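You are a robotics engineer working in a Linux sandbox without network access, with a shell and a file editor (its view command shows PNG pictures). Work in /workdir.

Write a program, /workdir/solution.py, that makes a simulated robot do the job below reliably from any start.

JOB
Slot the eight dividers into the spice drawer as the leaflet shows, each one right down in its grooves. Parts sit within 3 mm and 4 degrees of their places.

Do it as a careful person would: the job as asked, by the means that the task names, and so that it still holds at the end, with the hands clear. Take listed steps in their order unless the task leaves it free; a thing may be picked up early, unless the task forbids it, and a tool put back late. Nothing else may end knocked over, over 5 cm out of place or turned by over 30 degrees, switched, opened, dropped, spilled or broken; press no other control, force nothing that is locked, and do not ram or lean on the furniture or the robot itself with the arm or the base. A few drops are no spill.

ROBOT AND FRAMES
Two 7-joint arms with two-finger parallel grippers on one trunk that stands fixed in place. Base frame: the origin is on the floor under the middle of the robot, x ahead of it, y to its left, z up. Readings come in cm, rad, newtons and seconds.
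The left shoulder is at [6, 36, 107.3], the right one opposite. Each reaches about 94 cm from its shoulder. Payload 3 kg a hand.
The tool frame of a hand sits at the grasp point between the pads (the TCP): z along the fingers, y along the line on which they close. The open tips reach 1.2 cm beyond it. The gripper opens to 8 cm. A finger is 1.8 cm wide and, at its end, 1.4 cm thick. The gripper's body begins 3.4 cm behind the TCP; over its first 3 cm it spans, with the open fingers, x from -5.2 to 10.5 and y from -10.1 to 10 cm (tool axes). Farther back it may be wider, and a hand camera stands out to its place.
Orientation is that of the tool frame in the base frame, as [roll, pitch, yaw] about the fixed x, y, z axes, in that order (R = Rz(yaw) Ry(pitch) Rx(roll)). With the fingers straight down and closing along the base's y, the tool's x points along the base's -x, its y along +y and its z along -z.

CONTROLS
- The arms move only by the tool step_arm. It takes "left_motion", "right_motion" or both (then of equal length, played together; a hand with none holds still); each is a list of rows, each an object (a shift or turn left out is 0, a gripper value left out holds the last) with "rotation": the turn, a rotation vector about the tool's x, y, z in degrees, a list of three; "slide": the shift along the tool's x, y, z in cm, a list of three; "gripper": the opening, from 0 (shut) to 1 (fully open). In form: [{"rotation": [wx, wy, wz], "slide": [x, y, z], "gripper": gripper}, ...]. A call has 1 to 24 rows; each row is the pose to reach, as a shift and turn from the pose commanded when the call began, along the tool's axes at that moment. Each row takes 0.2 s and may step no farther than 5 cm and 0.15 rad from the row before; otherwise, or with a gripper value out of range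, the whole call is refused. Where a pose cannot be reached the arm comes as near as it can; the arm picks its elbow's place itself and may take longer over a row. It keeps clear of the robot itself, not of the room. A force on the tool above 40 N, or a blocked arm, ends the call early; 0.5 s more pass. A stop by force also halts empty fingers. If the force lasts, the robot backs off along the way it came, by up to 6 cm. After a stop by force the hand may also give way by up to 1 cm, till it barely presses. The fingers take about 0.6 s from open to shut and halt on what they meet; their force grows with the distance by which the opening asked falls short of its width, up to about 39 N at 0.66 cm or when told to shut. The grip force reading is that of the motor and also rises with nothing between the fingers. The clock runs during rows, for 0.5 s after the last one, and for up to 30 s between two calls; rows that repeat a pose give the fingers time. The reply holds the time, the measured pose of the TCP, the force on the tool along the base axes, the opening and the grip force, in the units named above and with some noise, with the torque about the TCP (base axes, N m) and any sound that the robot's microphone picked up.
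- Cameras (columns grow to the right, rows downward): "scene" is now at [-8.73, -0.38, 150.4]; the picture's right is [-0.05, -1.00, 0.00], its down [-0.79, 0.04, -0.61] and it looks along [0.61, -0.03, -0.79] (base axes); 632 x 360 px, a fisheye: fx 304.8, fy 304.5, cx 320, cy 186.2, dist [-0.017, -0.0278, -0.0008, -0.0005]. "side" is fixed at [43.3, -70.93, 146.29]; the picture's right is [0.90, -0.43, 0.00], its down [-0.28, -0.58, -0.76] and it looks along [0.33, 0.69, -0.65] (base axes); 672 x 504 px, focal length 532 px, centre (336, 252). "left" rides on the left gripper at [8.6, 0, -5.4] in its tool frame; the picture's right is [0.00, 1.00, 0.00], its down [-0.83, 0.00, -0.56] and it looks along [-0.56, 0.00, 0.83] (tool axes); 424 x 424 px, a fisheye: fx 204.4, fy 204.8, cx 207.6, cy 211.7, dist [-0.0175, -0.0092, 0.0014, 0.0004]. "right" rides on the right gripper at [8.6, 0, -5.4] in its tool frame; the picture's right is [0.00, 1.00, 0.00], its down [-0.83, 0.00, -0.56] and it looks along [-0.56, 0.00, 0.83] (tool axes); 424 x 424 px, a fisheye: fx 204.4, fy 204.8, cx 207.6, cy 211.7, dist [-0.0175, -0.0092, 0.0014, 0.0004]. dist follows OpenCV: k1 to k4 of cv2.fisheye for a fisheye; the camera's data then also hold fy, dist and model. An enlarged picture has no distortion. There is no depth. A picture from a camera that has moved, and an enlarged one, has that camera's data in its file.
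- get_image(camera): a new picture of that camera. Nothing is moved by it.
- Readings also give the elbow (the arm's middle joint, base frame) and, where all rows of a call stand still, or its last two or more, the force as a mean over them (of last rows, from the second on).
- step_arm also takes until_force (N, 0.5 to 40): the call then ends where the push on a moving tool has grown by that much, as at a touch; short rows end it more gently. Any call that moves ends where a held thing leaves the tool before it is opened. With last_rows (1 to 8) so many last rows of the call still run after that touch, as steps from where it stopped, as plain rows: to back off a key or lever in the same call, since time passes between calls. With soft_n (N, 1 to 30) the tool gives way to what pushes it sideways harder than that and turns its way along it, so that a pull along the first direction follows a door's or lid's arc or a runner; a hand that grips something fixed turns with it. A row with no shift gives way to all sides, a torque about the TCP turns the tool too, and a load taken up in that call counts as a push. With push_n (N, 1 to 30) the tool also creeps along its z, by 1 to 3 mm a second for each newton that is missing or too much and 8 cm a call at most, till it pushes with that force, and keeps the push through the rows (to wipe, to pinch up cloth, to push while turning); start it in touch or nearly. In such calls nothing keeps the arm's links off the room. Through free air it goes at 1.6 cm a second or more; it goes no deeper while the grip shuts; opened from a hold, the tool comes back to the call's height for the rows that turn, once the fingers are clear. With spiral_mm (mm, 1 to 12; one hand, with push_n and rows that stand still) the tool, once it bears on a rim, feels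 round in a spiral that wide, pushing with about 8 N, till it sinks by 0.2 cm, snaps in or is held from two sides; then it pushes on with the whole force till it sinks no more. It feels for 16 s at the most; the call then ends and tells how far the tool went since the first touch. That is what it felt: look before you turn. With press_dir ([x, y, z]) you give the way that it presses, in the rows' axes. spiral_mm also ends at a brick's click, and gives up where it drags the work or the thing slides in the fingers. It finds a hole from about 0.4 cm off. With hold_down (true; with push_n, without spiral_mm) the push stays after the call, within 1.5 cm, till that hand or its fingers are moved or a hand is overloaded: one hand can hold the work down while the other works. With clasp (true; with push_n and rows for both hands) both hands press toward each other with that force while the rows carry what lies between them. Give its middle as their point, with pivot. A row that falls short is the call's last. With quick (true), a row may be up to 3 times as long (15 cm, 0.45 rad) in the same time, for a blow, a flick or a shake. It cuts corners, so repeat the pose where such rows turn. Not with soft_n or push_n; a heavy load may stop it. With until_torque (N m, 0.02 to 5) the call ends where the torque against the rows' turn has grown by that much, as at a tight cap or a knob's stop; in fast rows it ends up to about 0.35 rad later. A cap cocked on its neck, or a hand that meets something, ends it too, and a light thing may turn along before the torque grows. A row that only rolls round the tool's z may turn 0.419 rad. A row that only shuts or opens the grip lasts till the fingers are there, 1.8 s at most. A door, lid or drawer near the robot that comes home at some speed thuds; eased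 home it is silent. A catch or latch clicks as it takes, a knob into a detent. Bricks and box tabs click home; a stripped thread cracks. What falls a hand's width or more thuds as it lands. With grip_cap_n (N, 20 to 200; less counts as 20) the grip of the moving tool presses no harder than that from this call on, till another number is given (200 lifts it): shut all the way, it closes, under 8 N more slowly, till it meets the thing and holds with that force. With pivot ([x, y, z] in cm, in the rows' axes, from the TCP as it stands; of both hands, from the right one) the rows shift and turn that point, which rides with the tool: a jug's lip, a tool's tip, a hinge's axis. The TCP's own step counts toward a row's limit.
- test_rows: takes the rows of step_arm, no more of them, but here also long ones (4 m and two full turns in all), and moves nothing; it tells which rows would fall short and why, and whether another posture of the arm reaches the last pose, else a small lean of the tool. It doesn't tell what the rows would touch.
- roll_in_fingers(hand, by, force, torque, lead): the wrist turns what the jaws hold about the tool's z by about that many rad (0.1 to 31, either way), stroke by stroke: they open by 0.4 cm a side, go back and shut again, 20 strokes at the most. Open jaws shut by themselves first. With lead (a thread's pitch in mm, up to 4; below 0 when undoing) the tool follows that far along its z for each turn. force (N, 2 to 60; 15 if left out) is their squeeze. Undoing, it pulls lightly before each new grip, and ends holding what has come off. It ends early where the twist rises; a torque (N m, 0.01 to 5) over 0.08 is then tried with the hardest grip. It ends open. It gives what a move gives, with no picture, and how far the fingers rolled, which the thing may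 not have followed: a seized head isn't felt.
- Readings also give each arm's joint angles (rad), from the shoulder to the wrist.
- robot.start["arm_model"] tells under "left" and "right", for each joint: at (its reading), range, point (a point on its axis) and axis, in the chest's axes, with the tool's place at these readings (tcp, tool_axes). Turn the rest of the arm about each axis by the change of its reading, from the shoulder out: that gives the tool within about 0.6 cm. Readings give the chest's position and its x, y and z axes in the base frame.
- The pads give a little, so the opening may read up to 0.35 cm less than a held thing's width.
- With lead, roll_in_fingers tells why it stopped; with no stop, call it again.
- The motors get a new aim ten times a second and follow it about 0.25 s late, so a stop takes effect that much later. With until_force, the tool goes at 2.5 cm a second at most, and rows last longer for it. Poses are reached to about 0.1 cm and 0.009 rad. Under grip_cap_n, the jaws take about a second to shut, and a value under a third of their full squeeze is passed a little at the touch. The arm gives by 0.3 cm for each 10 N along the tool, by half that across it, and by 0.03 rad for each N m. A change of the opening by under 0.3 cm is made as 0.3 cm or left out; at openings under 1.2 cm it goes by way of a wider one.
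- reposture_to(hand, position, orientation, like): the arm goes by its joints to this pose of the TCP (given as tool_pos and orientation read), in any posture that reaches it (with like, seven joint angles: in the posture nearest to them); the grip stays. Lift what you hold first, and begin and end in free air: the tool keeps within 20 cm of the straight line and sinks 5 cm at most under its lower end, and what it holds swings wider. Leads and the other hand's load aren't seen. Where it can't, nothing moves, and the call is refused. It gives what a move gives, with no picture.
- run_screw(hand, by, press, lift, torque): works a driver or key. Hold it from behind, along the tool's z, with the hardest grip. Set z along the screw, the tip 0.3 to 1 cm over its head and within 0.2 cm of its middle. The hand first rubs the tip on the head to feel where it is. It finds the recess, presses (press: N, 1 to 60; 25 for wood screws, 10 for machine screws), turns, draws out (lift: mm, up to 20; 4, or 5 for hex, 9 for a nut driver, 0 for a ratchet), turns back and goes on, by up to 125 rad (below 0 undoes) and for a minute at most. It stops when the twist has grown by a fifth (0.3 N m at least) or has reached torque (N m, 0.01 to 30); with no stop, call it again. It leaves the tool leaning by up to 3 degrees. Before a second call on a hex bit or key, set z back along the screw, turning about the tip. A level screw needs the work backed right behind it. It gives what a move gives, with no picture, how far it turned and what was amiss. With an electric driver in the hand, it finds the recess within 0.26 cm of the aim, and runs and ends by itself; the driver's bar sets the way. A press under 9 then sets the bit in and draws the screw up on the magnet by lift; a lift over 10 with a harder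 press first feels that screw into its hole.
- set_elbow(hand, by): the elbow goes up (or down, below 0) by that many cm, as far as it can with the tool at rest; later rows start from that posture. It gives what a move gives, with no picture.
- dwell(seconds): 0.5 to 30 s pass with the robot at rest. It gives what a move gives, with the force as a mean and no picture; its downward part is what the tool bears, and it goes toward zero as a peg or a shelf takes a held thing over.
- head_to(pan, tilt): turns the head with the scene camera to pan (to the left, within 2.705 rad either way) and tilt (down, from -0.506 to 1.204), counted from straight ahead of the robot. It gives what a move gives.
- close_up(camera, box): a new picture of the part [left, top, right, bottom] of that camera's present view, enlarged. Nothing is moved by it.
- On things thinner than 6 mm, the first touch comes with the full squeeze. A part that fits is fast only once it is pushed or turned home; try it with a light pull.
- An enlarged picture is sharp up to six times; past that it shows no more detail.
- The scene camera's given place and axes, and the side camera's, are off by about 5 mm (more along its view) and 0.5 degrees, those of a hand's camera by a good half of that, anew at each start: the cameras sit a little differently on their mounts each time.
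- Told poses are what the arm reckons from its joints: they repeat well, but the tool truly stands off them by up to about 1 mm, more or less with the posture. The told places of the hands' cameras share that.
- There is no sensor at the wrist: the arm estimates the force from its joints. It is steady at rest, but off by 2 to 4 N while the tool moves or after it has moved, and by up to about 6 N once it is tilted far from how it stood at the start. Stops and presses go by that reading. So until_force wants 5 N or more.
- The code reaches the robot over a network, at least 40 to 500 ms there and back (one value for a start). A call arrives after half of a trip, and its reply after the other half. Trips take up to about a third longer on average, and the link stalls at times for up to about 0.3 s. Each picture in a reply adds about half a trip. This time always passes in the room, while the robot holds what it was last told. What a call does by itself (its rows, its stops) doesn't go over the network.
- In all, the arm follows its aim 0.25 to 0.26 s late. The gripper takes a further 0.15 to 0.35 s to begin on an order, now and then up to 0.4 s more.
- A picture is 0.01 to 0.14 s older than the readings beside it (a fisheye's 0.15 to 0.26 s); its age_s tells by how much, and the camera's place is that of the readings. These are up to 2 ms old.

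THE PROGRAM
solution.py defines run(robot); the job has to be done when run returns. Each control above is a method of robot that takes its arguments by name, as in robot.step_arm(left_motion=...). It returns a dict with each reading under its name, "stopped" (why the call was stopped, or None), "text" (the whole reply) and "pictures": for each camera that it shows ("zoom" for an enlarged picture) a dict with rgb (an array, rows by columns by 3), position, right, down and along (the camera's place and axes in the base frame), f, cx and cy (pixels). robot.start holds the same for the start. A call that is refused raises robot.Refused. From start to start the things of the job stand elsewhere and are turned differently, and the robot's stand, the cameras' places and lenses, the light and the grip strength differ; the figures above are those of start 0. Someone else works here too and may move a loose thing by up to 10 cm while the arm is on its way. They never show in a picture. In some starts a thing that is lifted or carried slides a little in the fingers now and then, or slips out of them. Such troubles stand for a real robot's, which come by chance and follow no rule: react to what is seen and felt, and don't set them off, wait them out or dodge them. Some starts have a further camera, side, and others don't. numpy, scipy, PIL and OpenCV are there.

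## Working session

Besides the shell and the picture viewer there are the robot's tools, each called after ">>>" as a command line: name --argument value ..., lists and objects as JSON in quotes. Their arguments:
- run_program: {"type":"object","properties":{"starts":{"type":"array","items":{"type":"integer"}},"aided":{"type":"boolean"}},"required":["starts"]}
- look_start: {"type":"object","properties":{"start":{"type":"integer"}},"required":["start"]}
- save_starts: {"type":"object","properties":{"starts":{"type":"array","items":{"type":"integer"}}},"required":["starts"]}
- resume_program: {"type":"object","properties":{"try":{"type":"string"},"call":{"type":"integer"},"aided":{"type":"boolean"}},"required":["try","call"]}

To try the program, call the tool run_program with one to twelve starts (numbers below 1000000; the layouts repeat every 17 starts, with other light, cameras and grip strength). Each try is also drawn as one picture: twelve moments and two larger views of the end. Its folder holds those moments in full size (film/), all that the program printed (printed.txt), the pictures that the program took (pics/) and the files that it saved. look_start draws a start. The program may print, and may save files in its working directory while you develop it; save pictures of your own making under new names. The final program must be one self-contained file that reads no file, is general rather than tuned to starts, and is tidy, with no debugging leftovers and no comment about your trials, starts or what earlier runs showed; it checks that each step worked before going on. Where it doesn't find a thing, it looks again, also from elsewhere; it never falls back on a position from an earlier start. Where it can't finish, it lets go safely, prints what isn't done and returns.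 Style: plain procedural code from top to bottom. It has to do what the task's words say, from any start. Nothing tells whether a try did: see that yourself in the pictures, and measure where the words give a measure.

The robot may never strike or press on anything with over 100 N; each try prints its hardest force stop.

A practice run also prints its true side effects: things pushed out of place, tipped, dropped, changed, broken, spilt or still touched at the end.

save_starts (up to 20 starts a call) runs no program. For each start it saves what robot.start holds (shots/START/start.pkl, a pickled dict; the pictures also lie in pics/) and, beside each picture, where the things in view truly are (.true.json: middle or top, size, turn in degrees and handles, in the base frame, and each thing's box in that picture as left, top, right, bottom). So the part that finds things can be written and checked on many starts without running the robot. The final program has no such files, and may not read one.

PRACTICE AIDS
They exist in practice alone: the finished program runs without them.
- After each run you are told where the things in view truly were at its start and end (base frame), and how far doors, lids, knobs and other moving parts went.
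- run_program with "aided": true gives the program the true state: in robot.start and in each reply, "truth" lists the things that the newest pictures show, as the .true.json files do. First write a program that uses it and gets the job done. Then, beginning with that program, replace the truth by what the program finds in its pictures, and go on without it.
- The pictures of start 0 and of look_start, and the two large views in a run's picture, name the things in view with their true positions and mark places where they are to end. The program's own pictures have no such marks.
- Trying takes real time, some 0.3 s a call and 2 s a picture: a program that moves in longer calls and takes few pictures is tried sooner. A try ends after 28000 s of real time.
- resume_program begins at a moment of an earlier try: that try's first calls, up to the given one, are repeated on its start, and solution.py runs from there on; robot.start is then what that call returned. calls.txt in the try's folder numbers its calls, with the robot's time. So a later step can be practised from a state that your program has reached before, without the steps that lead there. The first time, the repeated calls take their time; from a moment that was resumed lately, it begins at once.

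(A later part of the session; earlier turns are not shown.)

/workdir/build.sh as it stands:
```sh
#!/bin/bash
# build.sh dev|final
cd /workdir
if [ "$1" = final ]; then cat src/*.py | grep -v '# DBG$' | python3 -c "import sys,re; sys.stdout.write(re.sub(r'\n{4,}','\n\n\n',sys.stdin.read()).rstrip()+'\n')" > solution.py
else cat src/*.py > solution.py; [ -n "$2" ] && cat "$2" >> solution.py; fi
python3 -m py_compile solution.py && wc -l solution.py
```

```bash
cd /workdir && ls && wc -l solution.py && cp solution.py /tmp/before.py && ./build.sh final && cmp solution.py /tmp/before.py && echo same && python -c "import ast;ast.parse(open('solution.py').read())" && grep -n "DBG\|open(" solution.py | head
```

```text
__pycache__
build.sh
dev
pics
runs
shots
solution.py
src
start0
view
1540 solution.py
1540 solution.py
same
```

```bash
cd /workdir && sed -n 1,420p solution.py
```

```text
"""Slot the eight dividers into the spice drawer as its leaflet shows.

The drawer, the two stands and the dividers are found by fitting their shapes to the edges in the pictures.
The drawer is drawn into reach, the dividers go in in the leaflet's order (long, cross, short), each is
checked in its place, and the drawer is slid back. A divider that falls is looked for and picked up again; one
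that lies flat is passed to the other hand, which takes it by its top edge.

Lengths are in cm, and poses are 4 x 4 matrices in the base frame.
"""
import itertools

import cv2
import numpy as np
from numpy.linalg import inv, norm
from scipy.ndimage import gaussian_filter1d, maximum_filter1d
from scipy.spatial.transform import Rotation

# The furniture and the parts. The drawer's frame lies on the table under the middle of its inside, with x to the
# right as seen from its front. A divider's frame lies in the middle of its top edge, with x along it.
TABLE = 74.0
FLOOR, RIM, PANEL, BASE = 0.8, 6.0, 6.8, 0.9
HALF_WIDE, HALF_DEEP = 17.0, 11.6
COLUMNS, ROWS = 5.6 * np.arange(-2, 3), np.array([-3.8, 3.8])
HEIGHT, THICK, GROOVE, CHAMFER, CORNER = 5.0, 0.6, 0.66, 0.15, 0.2
TOP = FLOOR + HEIGHT
LENGTH = {"long": 33.9, "cross": 23.1, "short": 9.3}
SLOTS = {"long": COLUMNS, "cross": ROWS, "short": np.array([3.1])}
LANES = (-6.75, -2.25, 2.25, 6.75)
REPEATS = {"drawer": ((5.6, 0), (-5.6, 0), (0, 7.6), (0, -7.6)), "stand": ((4.5, 0), (-4.5, 0))}

# The four ways round in which a divider has the same outline but for its slots.
FLIPS = [np.array([[x, 0, 0, 0], [0, x * z, 0, 0], [0, 0, z, (z - 1) * HEIGHT / 2], [0, 0, 0, 1]])
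         for z in (1, -1) for x in (1, -1)]

# The leaflet: kind, place and heading in the drawer of each divider, step by step.
LEAFLET = ([("long", 0.0, y, 0) for y in ROWS]
           + [("cross", COLUMNS[i], 0.0, 90) for i in (0, 1, 2, 4)]
           + [("short", COLUMNS[3], 6.9, -90), ("short", COLUMNS[3], -6.9, 90)])

# Where a divider may be held, counted from its middle toward the hand's camera, with the drawback of each spot,
# and how far under its top edge the grasp point lies.
HOLDS = {"long": ((2.8, 0), (8.4, 0.5), (-2.8, 0.5), (14, 5)), "cross": ((5.7, 0), (7.5, 0.7), (9.5, 2.5), (2.2, 5)),
         "short": ((0, 0), (1.4, 1.5), (2.6, 7))}
BITE = 0.9

# Where a divider that lies flat may be taken across its height.
FLAT_HOLDS = {"long": (2.8, 8.4, 13, 15.8), "cross": (1.5, 5.7, 8, 10.4), "short": (2.2, 3.7)}

# The robot. SIDE is +1 for the left arm, and DOWN is the tool with its fingers down and its camera toward -x.
SIDE = {"left": 1, "right": -1}
DOWN = np.diag([-1.0, 1.0, -1.0, 1.0])

# How often a step is begun again before the job is given up.
RETRIES = 16

# What the faces are made of, and their tones (log brightness, warmth, greenness) when upright and when level.
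WOOD, FELT, GREEN, BAMBOO, DARK, STEEL, SHADE, DESK, HAND, SLOT, BLOCK = range(11)
TONE = np.array([[[4.42, 0.79, 0.03], [4.88, 0.65, 0.07]], [[4.30, 0.03, 0.03]] * 2, [[4.30, 0.44, 0.30]] * 2,
                 [[4.45, 0.78, 0.14], [5.10, 0.57, 0.125]], [[3.90, 0.76, 0.01], [4.40, 0.68, 0.0]],
                 [[4.90, 0.10, 0.03]] * 2, [[3.70, 0.70, 0.02]] * 2, [[4.75, 0.65, 0.04]] * 2, [[5.0, 0.0, 0.0]] * 2,
                 [[3.90, 0.78, 0.14]] * 2, [[3.89, 0.77, 0.04], [4.70, 0.71, 0.05]]])
TONE_SPREAD = np.array([0.3, 0.12, 0.04])
TO_TONE = np.array([[1 / 3, 1.0, -0.5], [1 / 3, 0.0, 1.0], [1 / 3, -1.0, -0.5]])

# How far a fit may move a thing along and about its own axes (cm, rad), as standard deviations.
ON_TABLE = np.array([3.0, 3.0, 0.08, 0.002, 0.002, 0.2])
ROUGHLY_ON_TABLE = np.array([3.0, 3.0, 0.3, 0.006, 0.006, 0.2])
IN_LANE = np.array([0.5, 0.08, 0.03, 0.03, 0.002, 0.008])
IN_GROOVES = np.array([0.05, 0.03, 0.5, 0.002, 0.03, 0.002])
IN_FINGERS = np.array([0.15, 0.1, 0.04, 0.001, 0.006, 0.005])
LOOSE = np.array([0.5, 0.5, 0.5, 0.1, 0.1, 0.1])
CAMERA_PLAY = np.array([0.3, 0.3, 0.3, 0.006, 0.006, 0.006])


# ---------------------------------------------------------------- poses

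def frame(x=0.0, y=0.0, z=0.0, yaw=0.0, pitch=0.0, roll=0.0):
    """The pose at this place, turned by these angles in degrees."""
    pose = np.eye(4)
    pose[:3, :3] = Rotation.from_euler("xyz", [roll, pitch, yaw], degrees=True).as_matrix()
    pose[:3, 3] = x, y, z
    return pose


def nudge(step):
    """The pose given by a shift and a rotation vector."""
    pose = np.eye(4)
    pose[:3, :3] = Rotation.from_rotvec(step[3:]).as_matrix()
    pose[:3, 3] = step[:3]
    return pose


def step_between(start, end):
    """The shift and rotation vector, along the first pose's axes, that lead to the second."""
    change = inv(start) @ end
    return np.append(change[:3, 3], Rotation.from_matrix(change[:3, :3]).as_rotvec())


def place(pose, points):
    """Points that are given along the axes of a pose, in the frame in which the pose is given."""
    return np.asarray(points, float) @ pose[:3, :3].T + pose[:3, 3]


def raised(pose, by):
    return frame(z=by) @ pose


def yaw_of(pose):
    return np.degrees(np.arctan2(pose[1, 0], pose[0, 0]))


def levelled(pose, z=TABLE):
    """The upright pose with the same spot and heading."""
    return frame(pose[0, 3], pose[1, 3], z, yaw_of(pose))


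def wrapped(angle):
    return (angle + 180) % 360 - 180


def unit(vectors):
    return vectors / np.maximum(norm(vectors, axis=-1, keepdims=True), 1e-9)


# ---------------------------------------------------------------- shapes

def board(axis, along, across, height, stuff, chamfers=(0, 0, 0, 0), ends=None):
    """An upright convex board that runs along x (axis 0) or y; its chamfers go round from the first low corner."""
    (a, b), (near, far), (low, high), c = sorted(along), sorted(across), height, chamfers
    ring = [(a, low + c[0]), (a + c[0], low), (b - c[1], low), (b, low + c[1]),
            (b, high - c[2]), (b - c[2], high), (a + c[3], high), (a, high - c[3])]
    ring = np.array([p for p, q in zip(ring, ring[1:] + ring[:1]) if p != q], float)
    order = [axis, 1 - axis, 2]
    front, back = (np.insert(ring, 1, side, axis=1)[:, order] for side in (near, far))
    sides = unit(np.roll(ring, -1, 0) - ring)
    normals = np.vstack([sides @ [[0, 0, -1], [1, 0, 0]], [[0, -1, 0], [0, 1, 0]]])[:, order]
    planes = np.column_stack([normals, np.append((normals[:-2] * front).sum(1), [-near, far])])
    pairs = (front, np.roll(front, -1, 0)), (back, np.roll(back, -1, 0)), (front, back)
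    faces = np.where(abs(normals[:, axis]) > 0.9, stuff if ends is None else ends, stuff)
    return np.resize(planes, (10, 4)), np.resize(faces, 10), np.concatenate([np.stack(p, 1) for p in pairs])


def thing(kind, boards, pose=None):
    """A rigid thing made of boards; its pose is None as long as it has not been found."""
    planes, faces, edges = zip(*boards)
    corners = np.concatenate(edges).reshape(-1, 3)
    return {"kind": kind, "pose": pose, "planes": np.array(planes, np.float32), "faces": np.array(faces),
            "edges": np.concatenate(edges), "low": corners.min(0), "high": corners.max(0)}


def pieces(half, gaps):
    """The stretches that are left of a length when grooves are cut at these places."""
    return list(zip([-half, *(gaps + GROOVE / 2)], [*(gaps - GROOVE / 2), half]))


def make_drawer():
    """The drawer: floor, front panel, handle, and four walls with grooved liners."""
    boards = [board(0, (-HALF_WIDE, HALF_WIDE), (-HALF_DEEP, HALF_DEEP), (0, FLOOR), FELT),
              board(0, (-18.8, 18.8), (-13.99, -12.4), (0, PANEL), WOOD),
              board(0, (-18.8, 18.8), (-14.0, -13.99), (0, PANEL), GREEN),
              board(0, (-5.95, 5.95), (-16.2, -15.5), (3.35, 4.05), STEEL)]
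    walls = (0, HALF_WIDE, HALF_DEEP, COLUMNS), (1, HALF_DEEP - 0.4, HALF_WIDE, ROWS)
    for side, (axis, half, out, grooves) in itertools.product((-1, 1), walls):
        boards.append(board(axis, (-half - 0.8, half + 0.8), (side * out, side * (out + 0.8)), (0, RIM), WOOD))
        boards.append(board(axis, (1 - half, half - 1), (side * out, side * (out - 0.004)), (0, RIM - 0.01), SHADE))
        boards += [board(axis, piece, (side * out, side * (out - 0.4)), (FLOOR, RIM), WOOD,
                         (0, 0, CHAMFER, CHAMFER), SHADE) for piece in pieces(half, grooves)]
    return thing("drawer", boards)


def make_divider(kind):
    """A divider; a long one has its slots at the top, the others at the bottom."""
    across, boards = (-THICK / 2, THICK / 2), []
    for i, piece in enumerate(pieces(LENGTH[kind] / 2, SLOTS[kind])):
        first, last = CORNER * (i == 0), CORNER * (i == len(SLOTS[kind]))
        chamfers = (first, last, last or CHAMFER, first or CHAMFER)
        chamfers = chamfers if kind == "long" else chamfers[::-1]
        boards.append(board(0, piece, across, (-HEIGHT, 0), BAMBOO, chamfers, SLOT if kind == "long" else None))
    bridge = (-HEIGHT, -HEIGHT / 2) if kind == "long" else (-HEIGHT / 2, 0)
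    boards += [board(0, (x - GROOVE / 2, x + GROOVE / 2), across, bridge, BAMBOO) for x in SLOTS[kind]]
    return thing(kind, boards)


def make_stand(half, blocks):
    """A stand: a base plate, with pairs of blocks at these places along each lane."""
    boards = [board(0, (-8.95, 8.95), (-half, half), (0, BASE), DARK)]
    for x, y, side in itertools.product(LANES, blocks, (-1, 1)):
        boards.append(board(1, (y - 1.08, y + 1.08), (x + side * 0.41, x + side * 1.26), (BASE, 2.5), BLOCK))
    return thing("stand", boards)


def make_hand(pose, width):
    """A generous outline of the gripper: what lies behind it in a picture is not used."""
    boards = [board(0, (-2.6, 2.6), (-10.3, 10.3), (-12, -3.2), HAND)]
    for side in (-1, 1):
        inner = side * width / 2
        boards.append(board(0, (-1.15, 1.15), (inner, inner + side * 1.9), (-1.2, 1.5), HAND))
        boards.append(board(0, (-1.3, 1.3), (inner + side * 0.5, inner + side * 3.1), (-3.3, -0.3), HAND))
    return thing("hand", boards, pose)


def patch(first, last, half, pose=None):
    """A rectangle of ground that something takes up: from first to last along x, and so far to either side."""
    return thing("patch", [board(0, (first, last), (-half, half), (0, 1), DESK)], pose)


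def handle(pose):
    """A thing without edges: at the head of a group, it gives the axes along and about which the group is moved."""
    return {"pose": pose, "edges": np.zeros((0, 2, 3))}


def corners_of(item, pose=None):
    """The eight corners of the box round a thing."""
    return place(item["pose"] if pose is None else pose, list(itertools.product(*zip(item["low"], item["high"]))))


def centre_of(item):
    return corners_of(item).mean(0)


def apart(item, pose):
    """How far the farthest corner of a thing is from where it would be at this pose."""
    return norm(corners_of(item) - corners_of(item, pose), axis=1).max()


def but(part, things):
    """All of the things but this one."""
    return [item for item in things if item is not part]


def move_together(group, pose):
    """Gives the first thing of the group this pose and takes the others along."""
    change = pose @ inv(group[0]["pose"])
    for item in group:
        item["pose"] = change @ item["pose"]


# ---------------------------------------------------------------- seeing

def project(pic, points):
    """Columns and rows at which these points show in a picture."""
    x, y, z = np.moveaxis((points - pic["eye"][:3, 3]) @ pic["eye"][:3, :3], -1, 0)
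    scale = 1 / np.maximum(z, 1e-3)
    if pic.get("model") == "fisheye":
        off = np.hypot(x, y) + 1e-9
        angle = np.arctan2(off, z)
        scale = angle * np.polyval([*pic["dist"][::-1], 1], angle ** 2) / off
    return np.stack([pic["f"] * x * scale + pic["cx"], pic.get("fy", pic["f"]) * y * scale + pic["cy"]], -1)


def in_view(pic, points):
    pixels = project(pic, points)
    ahead = unit(points - pic["eye"][:3, 3]) @ pic["eye"][:3, 2] > (0.56 if pic.get("model") == "fisheye" else 0.3)
    return ahead & (pixels > 3).all(-1) & (pixels < np.array(pic["rgb"].shape[1::-1]) - 4).all(-1)


def colours(pic, pixels):
    pixels = pixels.astype(np.float32)
    return cv2.remap(pic["rgb"], pixels[..., 0], pixels[..., 1], cv2.INTER_LINEAR, borderMode=cv2.BORDER_REPLICATE)


def cast(things, eye, rays):
    """Distance, stuff and normal of what each ray from the eye meets first, the table top included."""
    stuff, normal = np.full(len(rays), DESK), np.tile([0.0, 0.0, 1.0], (len(rays), 1))
    with np.errstate(divide="ignore", invalid="ignore"):
        depth = np.where(rays[:, 2] < -1e-3, (TABLE - eye[2]) / rays[:, 2], 1e4)
        for item in things:
            origin = place(inv(item["pose"]), eye).astype(np.float32)
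            local = (rays @ item["pose"][:3, :3]).astype(np.float32)
            low, high = (item["low"] - origin) / local, (item["high"] - origin) / local
            near = np.flatnonzero(np.minimum(low, high).max(1) < np.minimum(np.maximum(low, high).min(1), depth))
            normals = item["planes"][..., :3].transpose(1, 0, 2)
            facing = normals @ local[near].T
            reach = (item["planes"][..., 3].T - normals @ origin)[..., None] / facing
            entries = np.where(facing < 0, reach, -np.inf)
            entry = entries.max(0)
            entry[(entry < 0) | (entry >= np.where(facing >= 0, reach, np.inf).min(0))] = np.inf
            ray = np.flatnonzero(entry.min(0) < depth[near])
            first = entry[:, ray].argmin(0)
            face = entries[:, first, ray].argmax(0)
            depth[near[ray]], stuff[near[ray]] = entry[first, ray], item["faces"][first, face]
            normal[near[ray]] = normals[face, first] @ item["pose"][:3, :3].T
    return depth, stuff, normal


def tone_of(stuff, normal):
    """The tones that faces of this stuff are expected to have."""
    level = np.where(stuff == BAMBOO, normal[:, 2].clip(0), normal[:, 2] > 0.85)[:, None]
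    return (TONE[stuff, 0] * (1 - level) + TONE[stuff, 1] * level) / TONE_SPREAD


def outline(pic, group, scene):
    """Points on those edges of the group that the picture should show, with the change of tone across each."""
    eye = pic["eye"][:3, 3]
    edges = np.concatenate([place(item["pose"], item["edges"]) for item in group])
    course, sight = edges[:, 1] - edges[:, 0], edges.mean(1) - eye
    span = norm(np.cross(course, sight), axis=1) / (sight ** 2).sum(1) * pic["f"]
    count = np.where(span > 2.5, np.minimum(np.ceil(span / 6), 5 * norm(course, axis=1) + 3), 0).astype(int)
    edge = np.repeat(np.arange(len(edges)), count)
    share = (np.concatenate([np.arange(n) for n in count]) + 0.5) / count[edge]
    points = edges[edge, 0] + share[:, None] * course[edge]
    keep = np.intersect1d(np.flatnonzero(in_view(pic, points)), np.unique(points.round(2), True, axis=0)[1])
    points, along, length = points[keep], unit(course[edge[keep]]), norm(course[edge[keep]], axis=1)
    across, distance = unit(np.cross(along, points - eye)), norm(points - eye, axis=1)
    pixel = project(pic, points)
    lengthwise = unit(project(pic, points + 0.01 * along) - pixel)
    crosswise = (project(pic, points + 0.01 * across) - pixel) / 0.01
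    crosswise -= lengthwise * (crosswise * lengthwise).sum(1, keepdims=True)
    size = 1 / np.maximum(norm(crosswise, axis=1), 1e-3)
    hits = [cast(scene + pic["hands"], eye, unit(points + by * size[:, None] * across - eye))
            for by in (-0.02, 0.02, -1.5, 1.5)]
    keep = abs(np.minimum(hits[0][0], hits[1][0]) - distance) < 0.05
    for depth, stuff, _ in hits[2:]:
        keep &= (stuff != HAND) | (depth > distance)
    for (depth, stuff, normal), (other_depth, other_stuff, other_normal) in (hits[:2], hits[2:]):
        keep &= (stuff != other_stuff) | ((normal * other_normal).sum(1) < 0.9) | (abs(depth - other_depth) > 1)
    marks = {"point": points, "across": across, "size": size, "pixel": pixel, "lengthwise": lengthwise,
             "crosswise": unit(crosswise), "change": tone_of(*hits[3][1:]) - tone_of(*hits[2][1:]),
             "worth": np.where(length < 0.7, 3, 1), "either": (hits[2][1] == BAMBOO) & (hits[3][1] == BAMBOO)}
    return {name: values[keep] for name, values in marks.items()}


def scan(pic, marks, reach):
    """Across each edge point, every half pixel: the slope of the colour, and its part that is as expected."""
    steps = np.arange(-2 * reach, 2 * reach + 1) / 2
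    line = marks["pixel"][:, None] + steps[:, None] * marks["crosswise"][:, None]
    strip = np.mean([colours(pic, line + by * marks["lengthwise"][:, None]) for by in range(-2, 3)], axis=0)
    slope = 2 * gaussian_filter1d(strip, 1.6, axis=1, order=1, mode="nearest")
    tones = slope / (gaussian_filter1d(strip, 2, axis=1, mode="nearest") + 8) @ TO_TONE / TONE_SPREAD
    expected = (tones * unit(marks["change"])[:, None]).sum(2)
    return steps, norm(slope, axis=2), np.where(marks["either"][:, None], abs(tones[..., 0]), expected)


def find_edges(pic, marks, reach):
    """Adds to the marks how far off (cm) the nearest fitting edge in the picture lies, and how much it counts."""
    steps, slope, expected = scan(pic, marks, reach + 2)
    clear = norm(marks["change"], axis=1)
    peak = (slope >= np.roll(slope, 1, 1)) & (slope > np.roll(slope, -1, 1)) & (abs(steps) <= reach) & (slope > 2.5)
    peak &= (expected > 0.04) | (clear[:, None] < 1.2)
    merit = peak * np.minimum(slope, 25) * np.exp(-1.5 * (steps / reach) ** 2)
    best = merit.argmax(1).clip(1, len(steps) - 2)
    before, at, after = (slope[np.arange(len(best)), best + by] for by in (-1, 0, 1))
    marks["off"] = (steps[best] + 0.25 * (before - after) / np.minimum(before - 2 * at + after, -1e-6)) * marks["size"]
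    marks["weight"] = peak.any(1) * np.minimum(at / 12, 1) * np.clip(clear, 0.5, 1)
    return marks


def leverage(marks, pose):
    """How far each edge point moves across its edge for a shift along, or a turn about, the axes of a pose."""
    turning = np.cross(marks["point"] - pose[:3, 3], marks["across"])
    return np.hstack([marks["across"] @ pose[:3, :3], turning @ pose[:3, :3]])


def outlines(pics, group, scene):
    """Each picture that shows some of the group, with the group's edge points in it."""
    pairs = [(pic, outline(pic, group, scene)) for pic in pics]
    return [(pic, marks) for pic, marks in pairs if len(marks["size"])]


def sweep(pics, group, scene, ranges, slack=0.0):
    """Moves the group, within these ranges along and about its axes, to where most of its edges are met."""
    free = np.flatnonzero(ranges)
    ticks = np.array(list(itertools.product(np.linspace(-1, 1, 17), repeat=len(free))), np.float32)
    grid, votes = ticks * np.asarray(ranges, np.float32)[free], np.zeros(len(ticks))
    for pic, marks in outlines(pics, group, scene):
        lever = (leverage(marks, group[0]["pose"])[:, free] / marks["size"][:, None]).astype(np.float32)
        farthest = abs(lever) @ grid[-1]
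        reach = int(min(farthest.max(), 160)) + 6
        steps, _, expected = scan(pic, marks, reach)
        weights = norm(marks["change"], axis=1).clip(0, 2) * marks["worth"]
        for row, arm, blur, weight in zip(expected, lever, farthest / 16 + slack / marks["size"], weights):
            row = gaussian_filter1d(maximum_filter1d(np.tanh(row / 0.3).clip(-0.2, 1), 1 + 2 * int(blur)), 1 + blur)
            votes += weight * np.interp(grid @ arm, steps, row - row.mean(), 0, 0)
    step = np.zeros(6)
    step[free] = grid[np.argmax(votes - 0.01 * np.ptp(votes) * (ticks ** 2).sum(1))]
    move_together(group, group[0]["pose"] @ nudge(step))


def solve(lever, off, spread, weight, strayed, play):
    """The step that best removes the offsets, heeding no outliers, for a thing that has strayed from its anchor."""
    lever, off, step = lever / spread[:, None], off / spread, np.zeros(len(play))
    for width in (6, 3, 2, 1.5, 1.5):
        trust = weight / (1 + ((off - lever @ step) / width) ** 2) / 6
        step = np.linalg.solve(lever.T * trust @ lever + np.diag(play ** -2.0),
                               lever.T * trust @ off - strayed / play ** 2)
    return step


def joined(all_marks):
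    """Offsets, their spreads and their weights, of several pictures in one row."""
    off, size, weight = (np.concatenate([m[name] for m in all_marks]) for name in ("off", "size", "weight"))
    return off, np.hypot(0.5 * size, 0.008), weight


def support(pics, group, scene):
    """The share of the group's clear edges that the pictures show just where they are expected."""
    met = clear = 0
    for pic, marks in outlines(pics, group, scene):
        marks = find_edges(pic, marks, 2)
        counts = norm(marks["change"], axis=1) > 1.5
        met += (counts & (marks["weight"] > 0) & (abs(marks["off"]) < np.hypot(marks["size"], 0.02))).sum()
        clear += counts.sum()
    return met / (clear + 5)


def fit(pics, group, scene, play, anchor=None, reaches=(5, 3, 2, 2)):
    """Moves the group onto the edges in the pictures, staying near the anchor pose; returns its support."""
    anchor = group[0]["pose"] if anchor is None else anchor
    for reach in reaches:
        found = [find_edges(pic, marks, reach) for pic, marks in outlines(pics, group, scene)]
        if not found:
            return 0.0
        pose = group[0]["pose"]
        lever = np.vstack([leverage(marks, pose) for marks in found])
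        move_together(group, pose @ nudge(solve(lever, *joined(found), step_between(anchor, pose), play)))
    return support(pics, group, scene)


def agreement(pics, group, scene):
    """How closely the pictures show the edges of the group, from 0 to 1, with the short ones counting more."""
```

>>> run_program --starts '[102,103,104,105,106,107,108,109,110]'

```text
start 102: the program ran to its end; ended at 534 s after 305 calls; force stops 0; side effects: none; picture: runs/027_start102/film.png
truly, at the start (base frame, cm): spice drawer middle [79.1, 6.0, 77.4], turned -97.0 degrees; long divider middle [83.2, 47.1, 77.4], turned 3.0 degrees; long divider middle [83.6, 38.1, 77.4], turned 3.0 degrees; cross divider middle [70.0, -23.4, 77.4], turned 26.0 degrees; cross divider middle [72.0, -27.5, 77.4], turned 26.0 degrees; cross divider middle [74.0, -31.5, 77.4], turned 26.0 degrees; cross divider middle [75.9, -35.6, 77.4], turned 26.0 degrees; short divider middle [83.4, 42.6, 77.4], turned 3.0 degrees; short divider middle [83.8, 33.6, 77.4], turned 3.0 degrees; strip stand middle [73.0, -29.5, 75.2], turned -64.0 degrees
truly, at the end (base frame, cm): spice drawer middle [77.9, 6.2, 77.4], turned -97.0 degrees; long divider middle [83.6, 5.5, 77.3], turned -97.0 degrees; long divider middle [76.0, 6.5, 77.3], turned -97.0 degrees; cross divider middle [81.2, 17.1, 77.3], turned -7.0 degrees; cross divider middle [80.5, 11.6, 77.3], turned -7.0 degrees; cross divider middle [79.8, 6.0, 77.3], turned -7.0 degrees; cross divider middle [78.4, -5.1, 77.3], turned -7.0 degrees; short divider middle [72.3, 1.3, 77.3], turned 173.0 degrees; short divider middle [86.0, -0.4, 77.3], turned -7.0 degrees; strip stand middle [73.1, -29.6, 75.2], turned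 -64.0 degrees
All eight dividers are down in their grooves.

start 103: the program ran to its end; ended at 628 s after 333 calls; force stops 0; side effects: none; picture: runs/027_start103/film.png
truly, at the start (base frame, cm): spice drawer middle [79.3, 7.4, 77.4], turned -93.0 degrees; long divider middle [81.3, 45.6, 77.4], turned 2.0 degrees; long divider middle [81.6, 36.6, 77.4], turned 2.0 degrees; cross divider middle [71.7, -22.9, 77.4], turned 32.0 degrees; cross divider middle [74.2, -26.7, 77.4], turned 32.0 degrees; cross divider middle [76.6, -30.5, 77.4], turned 32.0 degrees; cross divider middle [79.0, -34.3, 77.4], turned 32.0 degrees; short divider middle [81.4, 41.1, 77.4], turned 2.0 degrees; short divider middle [81.7, 32.1, 77.4], turned 2.0 degrees; strip stand middle [75.4, -28.6, 75.2], turned -58.0 degrees
truly, at the end (base frame, cm): spice drawer middle [77.5, 7.6, 77.4], turned -93.0 degrees; long divider middle [83.2, 7.3, 77.3], turned -93.0 degrees; long divider middle [75.6, 7.7, 77.3], turned -93.0 degrees; cross divider middle [80.0, 18.6, 77.3], turned -3.0 degrees; cross divider middle [79.7, 13.1, 77.3], turned -3.0 degrees; cross divider middle [79.4, 7.5, 77.3], turned -3.0 degrees; cross divider middle [78.8, -3.7, 77.3], turned -3.0 degrees; short divider middle [72.2, 2.2, 77.3], turned 177.0 degrees; short divider middle [86.0, 1.5, 77.3], turned -3.0 degrees; strip stand middle [75.4, -28.6, 75.2], turned -57.0 degrees
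Trying again: the divider slipped out of the fingers.
All eight dividers are down in their grooves.

start 104: the program ran to its end; ended at 560 s after 322 calls; force stops 0; side effects: none; picture: runs/027_start104/film.png
truly, at the start (base frame, cm): spice drawer middle [75.1, 10.9, 77.4], turned 92.0 degrees; long divider middle [74.7, 50.0, 77.4], turned -1.0 degrees; long divider middle [74.5, 41.0, 77.4], turned -1.0 degrees; cross divider middle [83.6, -16.1, 77.4], turned 13.0 degrees; cross divider middle [84.6, -20.5, 77.4], turned 13.0 degrees; cross divider middle [85.6, -24.9, 77.4], turned 13.0 degrees; cross divider middle [86.6, -29.3, 77.4], turned 13.0 degrees; short divider middle [74.6, 45.5, 77.4], turned -1.0 degrees; short divider middle [74.5, 36.5, 77.4], turned -1.0 degrees; strip stand middle [85.1, -22.7, 75.2], turned -77.0 degrees
truly, at the end (base frame, cm): spice drawer middle [74.9, 11.0, 77.4], turned 92.0 degrees; long divider middle [69.2, 10.8, 77.3], turned -88.0 degrees; long divider middle [76.8, 11.0, 77.3], turned -88.0 degrees; cross divider middle [73.3, -0.3, 77.3], turned 2.0 degrees; cross divider middle [73.1, 5.3, 77.3], turned 2.0 degrees; cross divider middle [73.0, 10.9, 77.3], turned 2.0 degrees; cross divider middle [72.6, 22.1, 77.3], turned 2.0 degrees; short divider middle [79.7, 16.7, 77.3], turned 2.0 degrees; short divider middle [65.9, 16.2, 77.3], turned -178.0 degrees; strip stand middle [74.6, 43.3, 75.2], turned -91.0 degrees
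All eight dividers are down in their grooves.

start 105: the program ran to its end; ended at 637 s after 343 calls; force stops 0; side effects: none; picture: runs/027_start105/film.png
truly, at the start (base frame, cm): spice drawer middle [75.1, 6.3, 77.4], turned -90.0 degrees; long divider middle [78.2, 47.9, 77.4], turned -11.0 degrees; long divider middle [76.5, 39.1, 77.4], turned -11.0 degrees; cross divider middle [75.9, -20.1, 77.4], turned -10.0 degrees; cross divider middle [75.2, -24.6, 77.4], turned -10.0 degrees; cross divider middle [74.4, -29.0, 77.4], turned -10.0 degrees; cross divider middle [73.7, -33.4, 77.4], turned -10.0 degrees; short divider middle [77.4, 43.5, 77.4], turned -11.0 degrees; short divider middle [75.7, 34.7, 77.4], turned -11.0 degrees; strip stand middle [77.0, 41.3, 75.2], turned -101.0 degrees; strip stand middle [74.8, -26.8, 75.2], turned -100.0 degrees
truly, at the end (base frame, cm): spice drawer middle [73.6, 6.3, 77.4], turned -89.0 degrees; long divider middle [79.3, 6.4, 77.3], turned -89.0 degrees; long divider middle [71.7, 6.3, 77.3], turned -89.0 degrees; cross divider middle [75.2, 17.6, 77.3], turned 1.0 degrees; cross divider middle [75.3, 12.0, 77.3], turned 1.0 degrees; cross divider middle [75.5, 6.4, 77.3], turned 1.0 degrees; cross divider middle [75.7, -4.8, 77.3], turned -179.0 degrees; short divider middle [68.7, 0.7, 77.3], turned -179.0 degrees; short divider middle [82.5, 0.9, 77.3], turned 1.0 degrees; strip stand middle [76.9, 41.3, 75.2], turned -101.0 degrees; strip stand middle [74.8, -27.0, 75.2], turned -99.0 degrees
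Trying again: the divider slipped out of the fingers.
Trying again: the divider slipped out of the fingers.
All eight dividers are down in their grooves.

start 106: the program ran to its end; ended at 578 s after 323 calls; force stops 0; side effects: none; picture: runs/027_start106/film.png
truly, at the start (base frame, cm): spice drawer middle [74.0, 3.4, 77.4], turned -87.0 degrees; long divider middle [85.2, 42.3, 77.4], turned 3.0 degrees; long divider middle [85.7, 33.3, 77.4], turned 3.0 degrees; cross divider middle [82.6, -28.0, 77.4], turned 24.0 degrees; cross divider middle [84.5, -32.1, 77.4], turned 24.0 degrees; cross divider middle [86.3, -36.2, 77.4], turned 24.0 degrees; cross divider middle [88.1, -40.3, 77.4], turned 24.0 degrees; short divider middle [85.4, 37.8, 77.4], turned 3.0 degrees; short divider middle [85.9, 28.8, 77.4], turned 3.0 degrees; strip stand middle [85.5, 35.6, 75.2], turned -87.0 degrees
truly, at the end (base frame, cm): spice drawer middle [72.7, 3.4, 77.4], turned -87.0 degrees; long divider middle [78.4, 3.7, 77.3], turned -87.0 degrees; long divider middle [70.8, 3.3, 77.3], turned -87.0 degrees; cross divider middle [74.0, 14.7, 77.3], turned 3.0 degrees; cross divider middle [74.3, 9.1, 77.3], turned 3.0 degrees; cross divider middle [74.6, 3.5, 77.3], turned 3.0 degrees; cross divider middle [75.2, -7.7, 77.3], turned 3.0 degrees; short divider middle [68.1, -2.5, 77.3], turned -177.0 degrees; short divider middle [81.8, -1.7, 77.3], turned 3.0 degrees
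All eight dividers are down in their grooves.

start 107: the program ran to its end; ended at 644 s after 331 calls; force stops 0; side effects: none; picture: runs/027_start107/film.png
truly, at the start (base frame, cm): spice drawer middle [75.6, 6.7, 77.4], turned -93.0 degrees; long divider middle [76.4, 45.9, 77.4], turned 15.0 degrees; long divider middle [78.8, 37.3, 77.4], turned 15.0 degrees; cross divider middle [85.5, -21.0, 77.4], turned -15.0 degrees; cross divider middle [84.4, -25.4, 77.4], turned -15.0 degrees; cross divider middle [83.3, -29.7, 77.4], turned -15.0 degrees; cross divider middle [82.1, -34.1, 77.4], turned -15.0 degrees; short divider middle [77.6, 41.6, 77.4], turned 15.0 degrees; short divider middle [79.9, 32.9, 77.4], turned 15.0 degrees; strip stand middle [83.8, -27.6, 75.2], turned -105.0 degrees
truly, at the end (base frame, cm): spice drawer middle [75.4, 6.7, 77.4], turned -93.0 degrees; long divider middle [81.1, 6.4, 77.3], turned 87.0 degrees; long divider middle [73.5, 6.9, 77.3], turned -93.0 degrees; cross divider middle [77.9, 17.8, 77.3], turned -3.0 degrees; cross divider middle [77.6, 12.2, 77.3], turned -3.0 degrees; cross divider middle [77.3, 6.7, 77.3], turned -3.0 degrees; cross divider middle [76.7, -4.6, 77.3], turned -3.0 degrees; short divider middle [70.2, 1.5, 77.3], turned 177.0 degrees; short divider middle [83.9, 0.6, 77.3], turned -3.0 degrees; strip stand middle [78.1, 39.5, 75.2], turned -75.0 degrees
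Trying again: the divider slipped out of the fingers.
All eight dividers are down in their grooves.

start 108: the program ran to its end; ended at 556 s after 308 calls; force stops 0; side effects: none; picture: runs/027_start108/film.png
truly, at the start (base frame, cm): spice drawer middle [84.4, 1.6, 77.4], turned -80.0 degrees; long divider middle [80.8, 40.7, 77.4], turned -2.0 degrees; long divider middle [80.5, 31.7, 77.4], turned -2.0 degrees; cross divider middle [77.7, -25.7, 77.4], turned 9.0 degrees; cross divider middle [78.4, -30.2, 77.4], turned 9.0 degrees; cross divider middle [79.0, -34.6, 77.4], turned 9.0 degrees; cross divider middle [79.7, -39.1, 77.4], turned 9.0 degrees; short divider middle [80.6, 36.2, 77.4], turned -2.0 degrees; short divider middle [80.3, 27.2, 77.4], turned -2.0 degrees; strip stand middle [78.7, -32.4, 75.2], turned -81.0 degrees; strip stand middle [80.6, 34.0, 75.2], turned -92.0 degrees
truly, at the end (base frame, cm): spice drawer middle [82.7, 1.8, 77.4], turned -78.0 degrees; long divider middle [88.3, 3.0, 77.3], turned -78.0 degrees; long divider middle [80.8, 1.4, 77.3], turned -78.0 degrees; cross divider middle [82.3, 13.2, 77.3], turned 12.0 degrees; cross divider middle [83.4, 7.7, 77.3], turned 12.0 degrees; cross divider middle [84.5, 2.2, 77.3], turned 12.0 degrees; cross divider middle [86.8, -8.7, 77.3], turned 12.0 degrees; short divider middle [79.0, -4.7, 77.3], turned -169.0 degrees; short divider middle [92.4, -1.9, 77.3], turned 12.0 degrees; strip stand middle [78.7, -32.6, 75.2], turned -81.0 degrees
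All eight dividers are down in their grooves.

start 109: the program ran to its end; ended at 505 s after 313 calls; force stops 0; side effects: none; picture: runs/027_start109/film.png
truly, at the start (base frame, cm): spice drawer middle [79.4, 7.1, 77.4], turned -78.0 degrees; long divider middle [80.3, 50.3, 77.4], turned -2.0 degrees; long divider middle [80.0, 41.3, 77.4], turned -2.0 degrees; cross divider middle [82.5, -22.4, 77.4], turned 5.0 degrees; cross divider middle [82.9, -26.8, 77.4], turned 5.0 degrees; cross divider middle [83.3, -31.3, 77.4], turned 5.0 degrees; cross divider middle [83.7, -35.8, 77.4], turned 5.0 degrees; short divider middle [80.2, 45.8, 77.4], turned -2.0 degrees; short divider middle [79.9, 36.8, 77.4], turned -2.0 degrees; strip stand middle [80.1, 43.5, 75.2], turned -92.0 degrees
truly, at the end (base frame, cm): spice drawer middle [78.2, 6.9, 77.4], turned -78.0 degrees; long divider middle [83.8, 8.1, 77.3], turned -78.0 degrees; long divider middle [76.3, 6.5, 77.3], turned -78.0 degrees; cross divider middle [77.7, 18.3, 77.3], turned 12.0 degrees; cross divider middle [78.8, 12.8, 77.3], turned 12.0 degrees; cross divider middle [80.0, 7.3, 77.3], turned 12.0 degrees; cross divider middle [82.4, -3.6, 77.3], turned 12.0 degrees; short divider middle [74.6, 0.4, 77.3], turned -168.0 degrees; short divider middle [88.0, 3.3, 77.3], turned 12.0 degrees; strip stand middle [80.1, 43.6, 75.2], turned -92.0 degrees
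All eight dividers are down in their grooves.

start 110: the program ran to its end; ended at 553 s after 307 calls; force stops 0; side effects: none; picture: runs/027_start110/film.png
truly, at the start (base frame, cm): spice drawer middle [73.9, 8.2, 77.4], turned -89.0 degrees; long divider middle [76.1, 49.9, 77.4], turned 3.0 degrees; long divider middle [76.5, 40.9, 77.4], turned 3.0 degrees; cross divider middle [75.8, -22.6, 77.4], turned 11.0 degrees; cross divider middle [76.7, -27.0, 77.4], turned 11.0 degrees; cross divider middle [77.6, -31.4, 77.4], turned 11.0 degrees; cross divider middle [78.4, -35.8, 77.4], turned 11.0 degrees; short divider middle [76.3, 45.4, 77.4], turned 3.0 degrees; short divider middle [76.7, 36.4, 77.4], turned 3.0 degrees; strip stand middle [77.1, -29.2, 75.2], turned -79.0 degrees; strip stand middle [76.4, 43.2, 75.2], turned -87.0 degrees
truly, at the end (base frame, cm): spice drawer middle [72.4, 8.3, 77.4], turned -89.0 degrees; long divider middle [78.1, 8.4, 77.3], turned -89.0 degrees; long divider middle [70.5, 8.2, 77.3], turned 91.0 degrees; cross divider middle [74.1, 19.5, 77.3], turned 1.0 degrees; cross divider middle [74.2, 13.9, 77.3], turned 1.0 degrees; cross divider middle [74.3, 8.3, 77.3], turned 1.0 degrees; cross divider middle [74.5, -2.9, 77.3], turned 1.0 degrees; short divider middle [67.6, 2.6, 77.3], turned -179.0 degrees; short divider middle [81.3, 2.9, 77.3], turned 1.0 degrees; strip stand middle [76.4, 43.0, 75.2], turned -87.0 degrees; strip stand middle [77.2, -29.4, 75.2], turned -79.0 degrees
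All eight dividers are down in their grooves.
```

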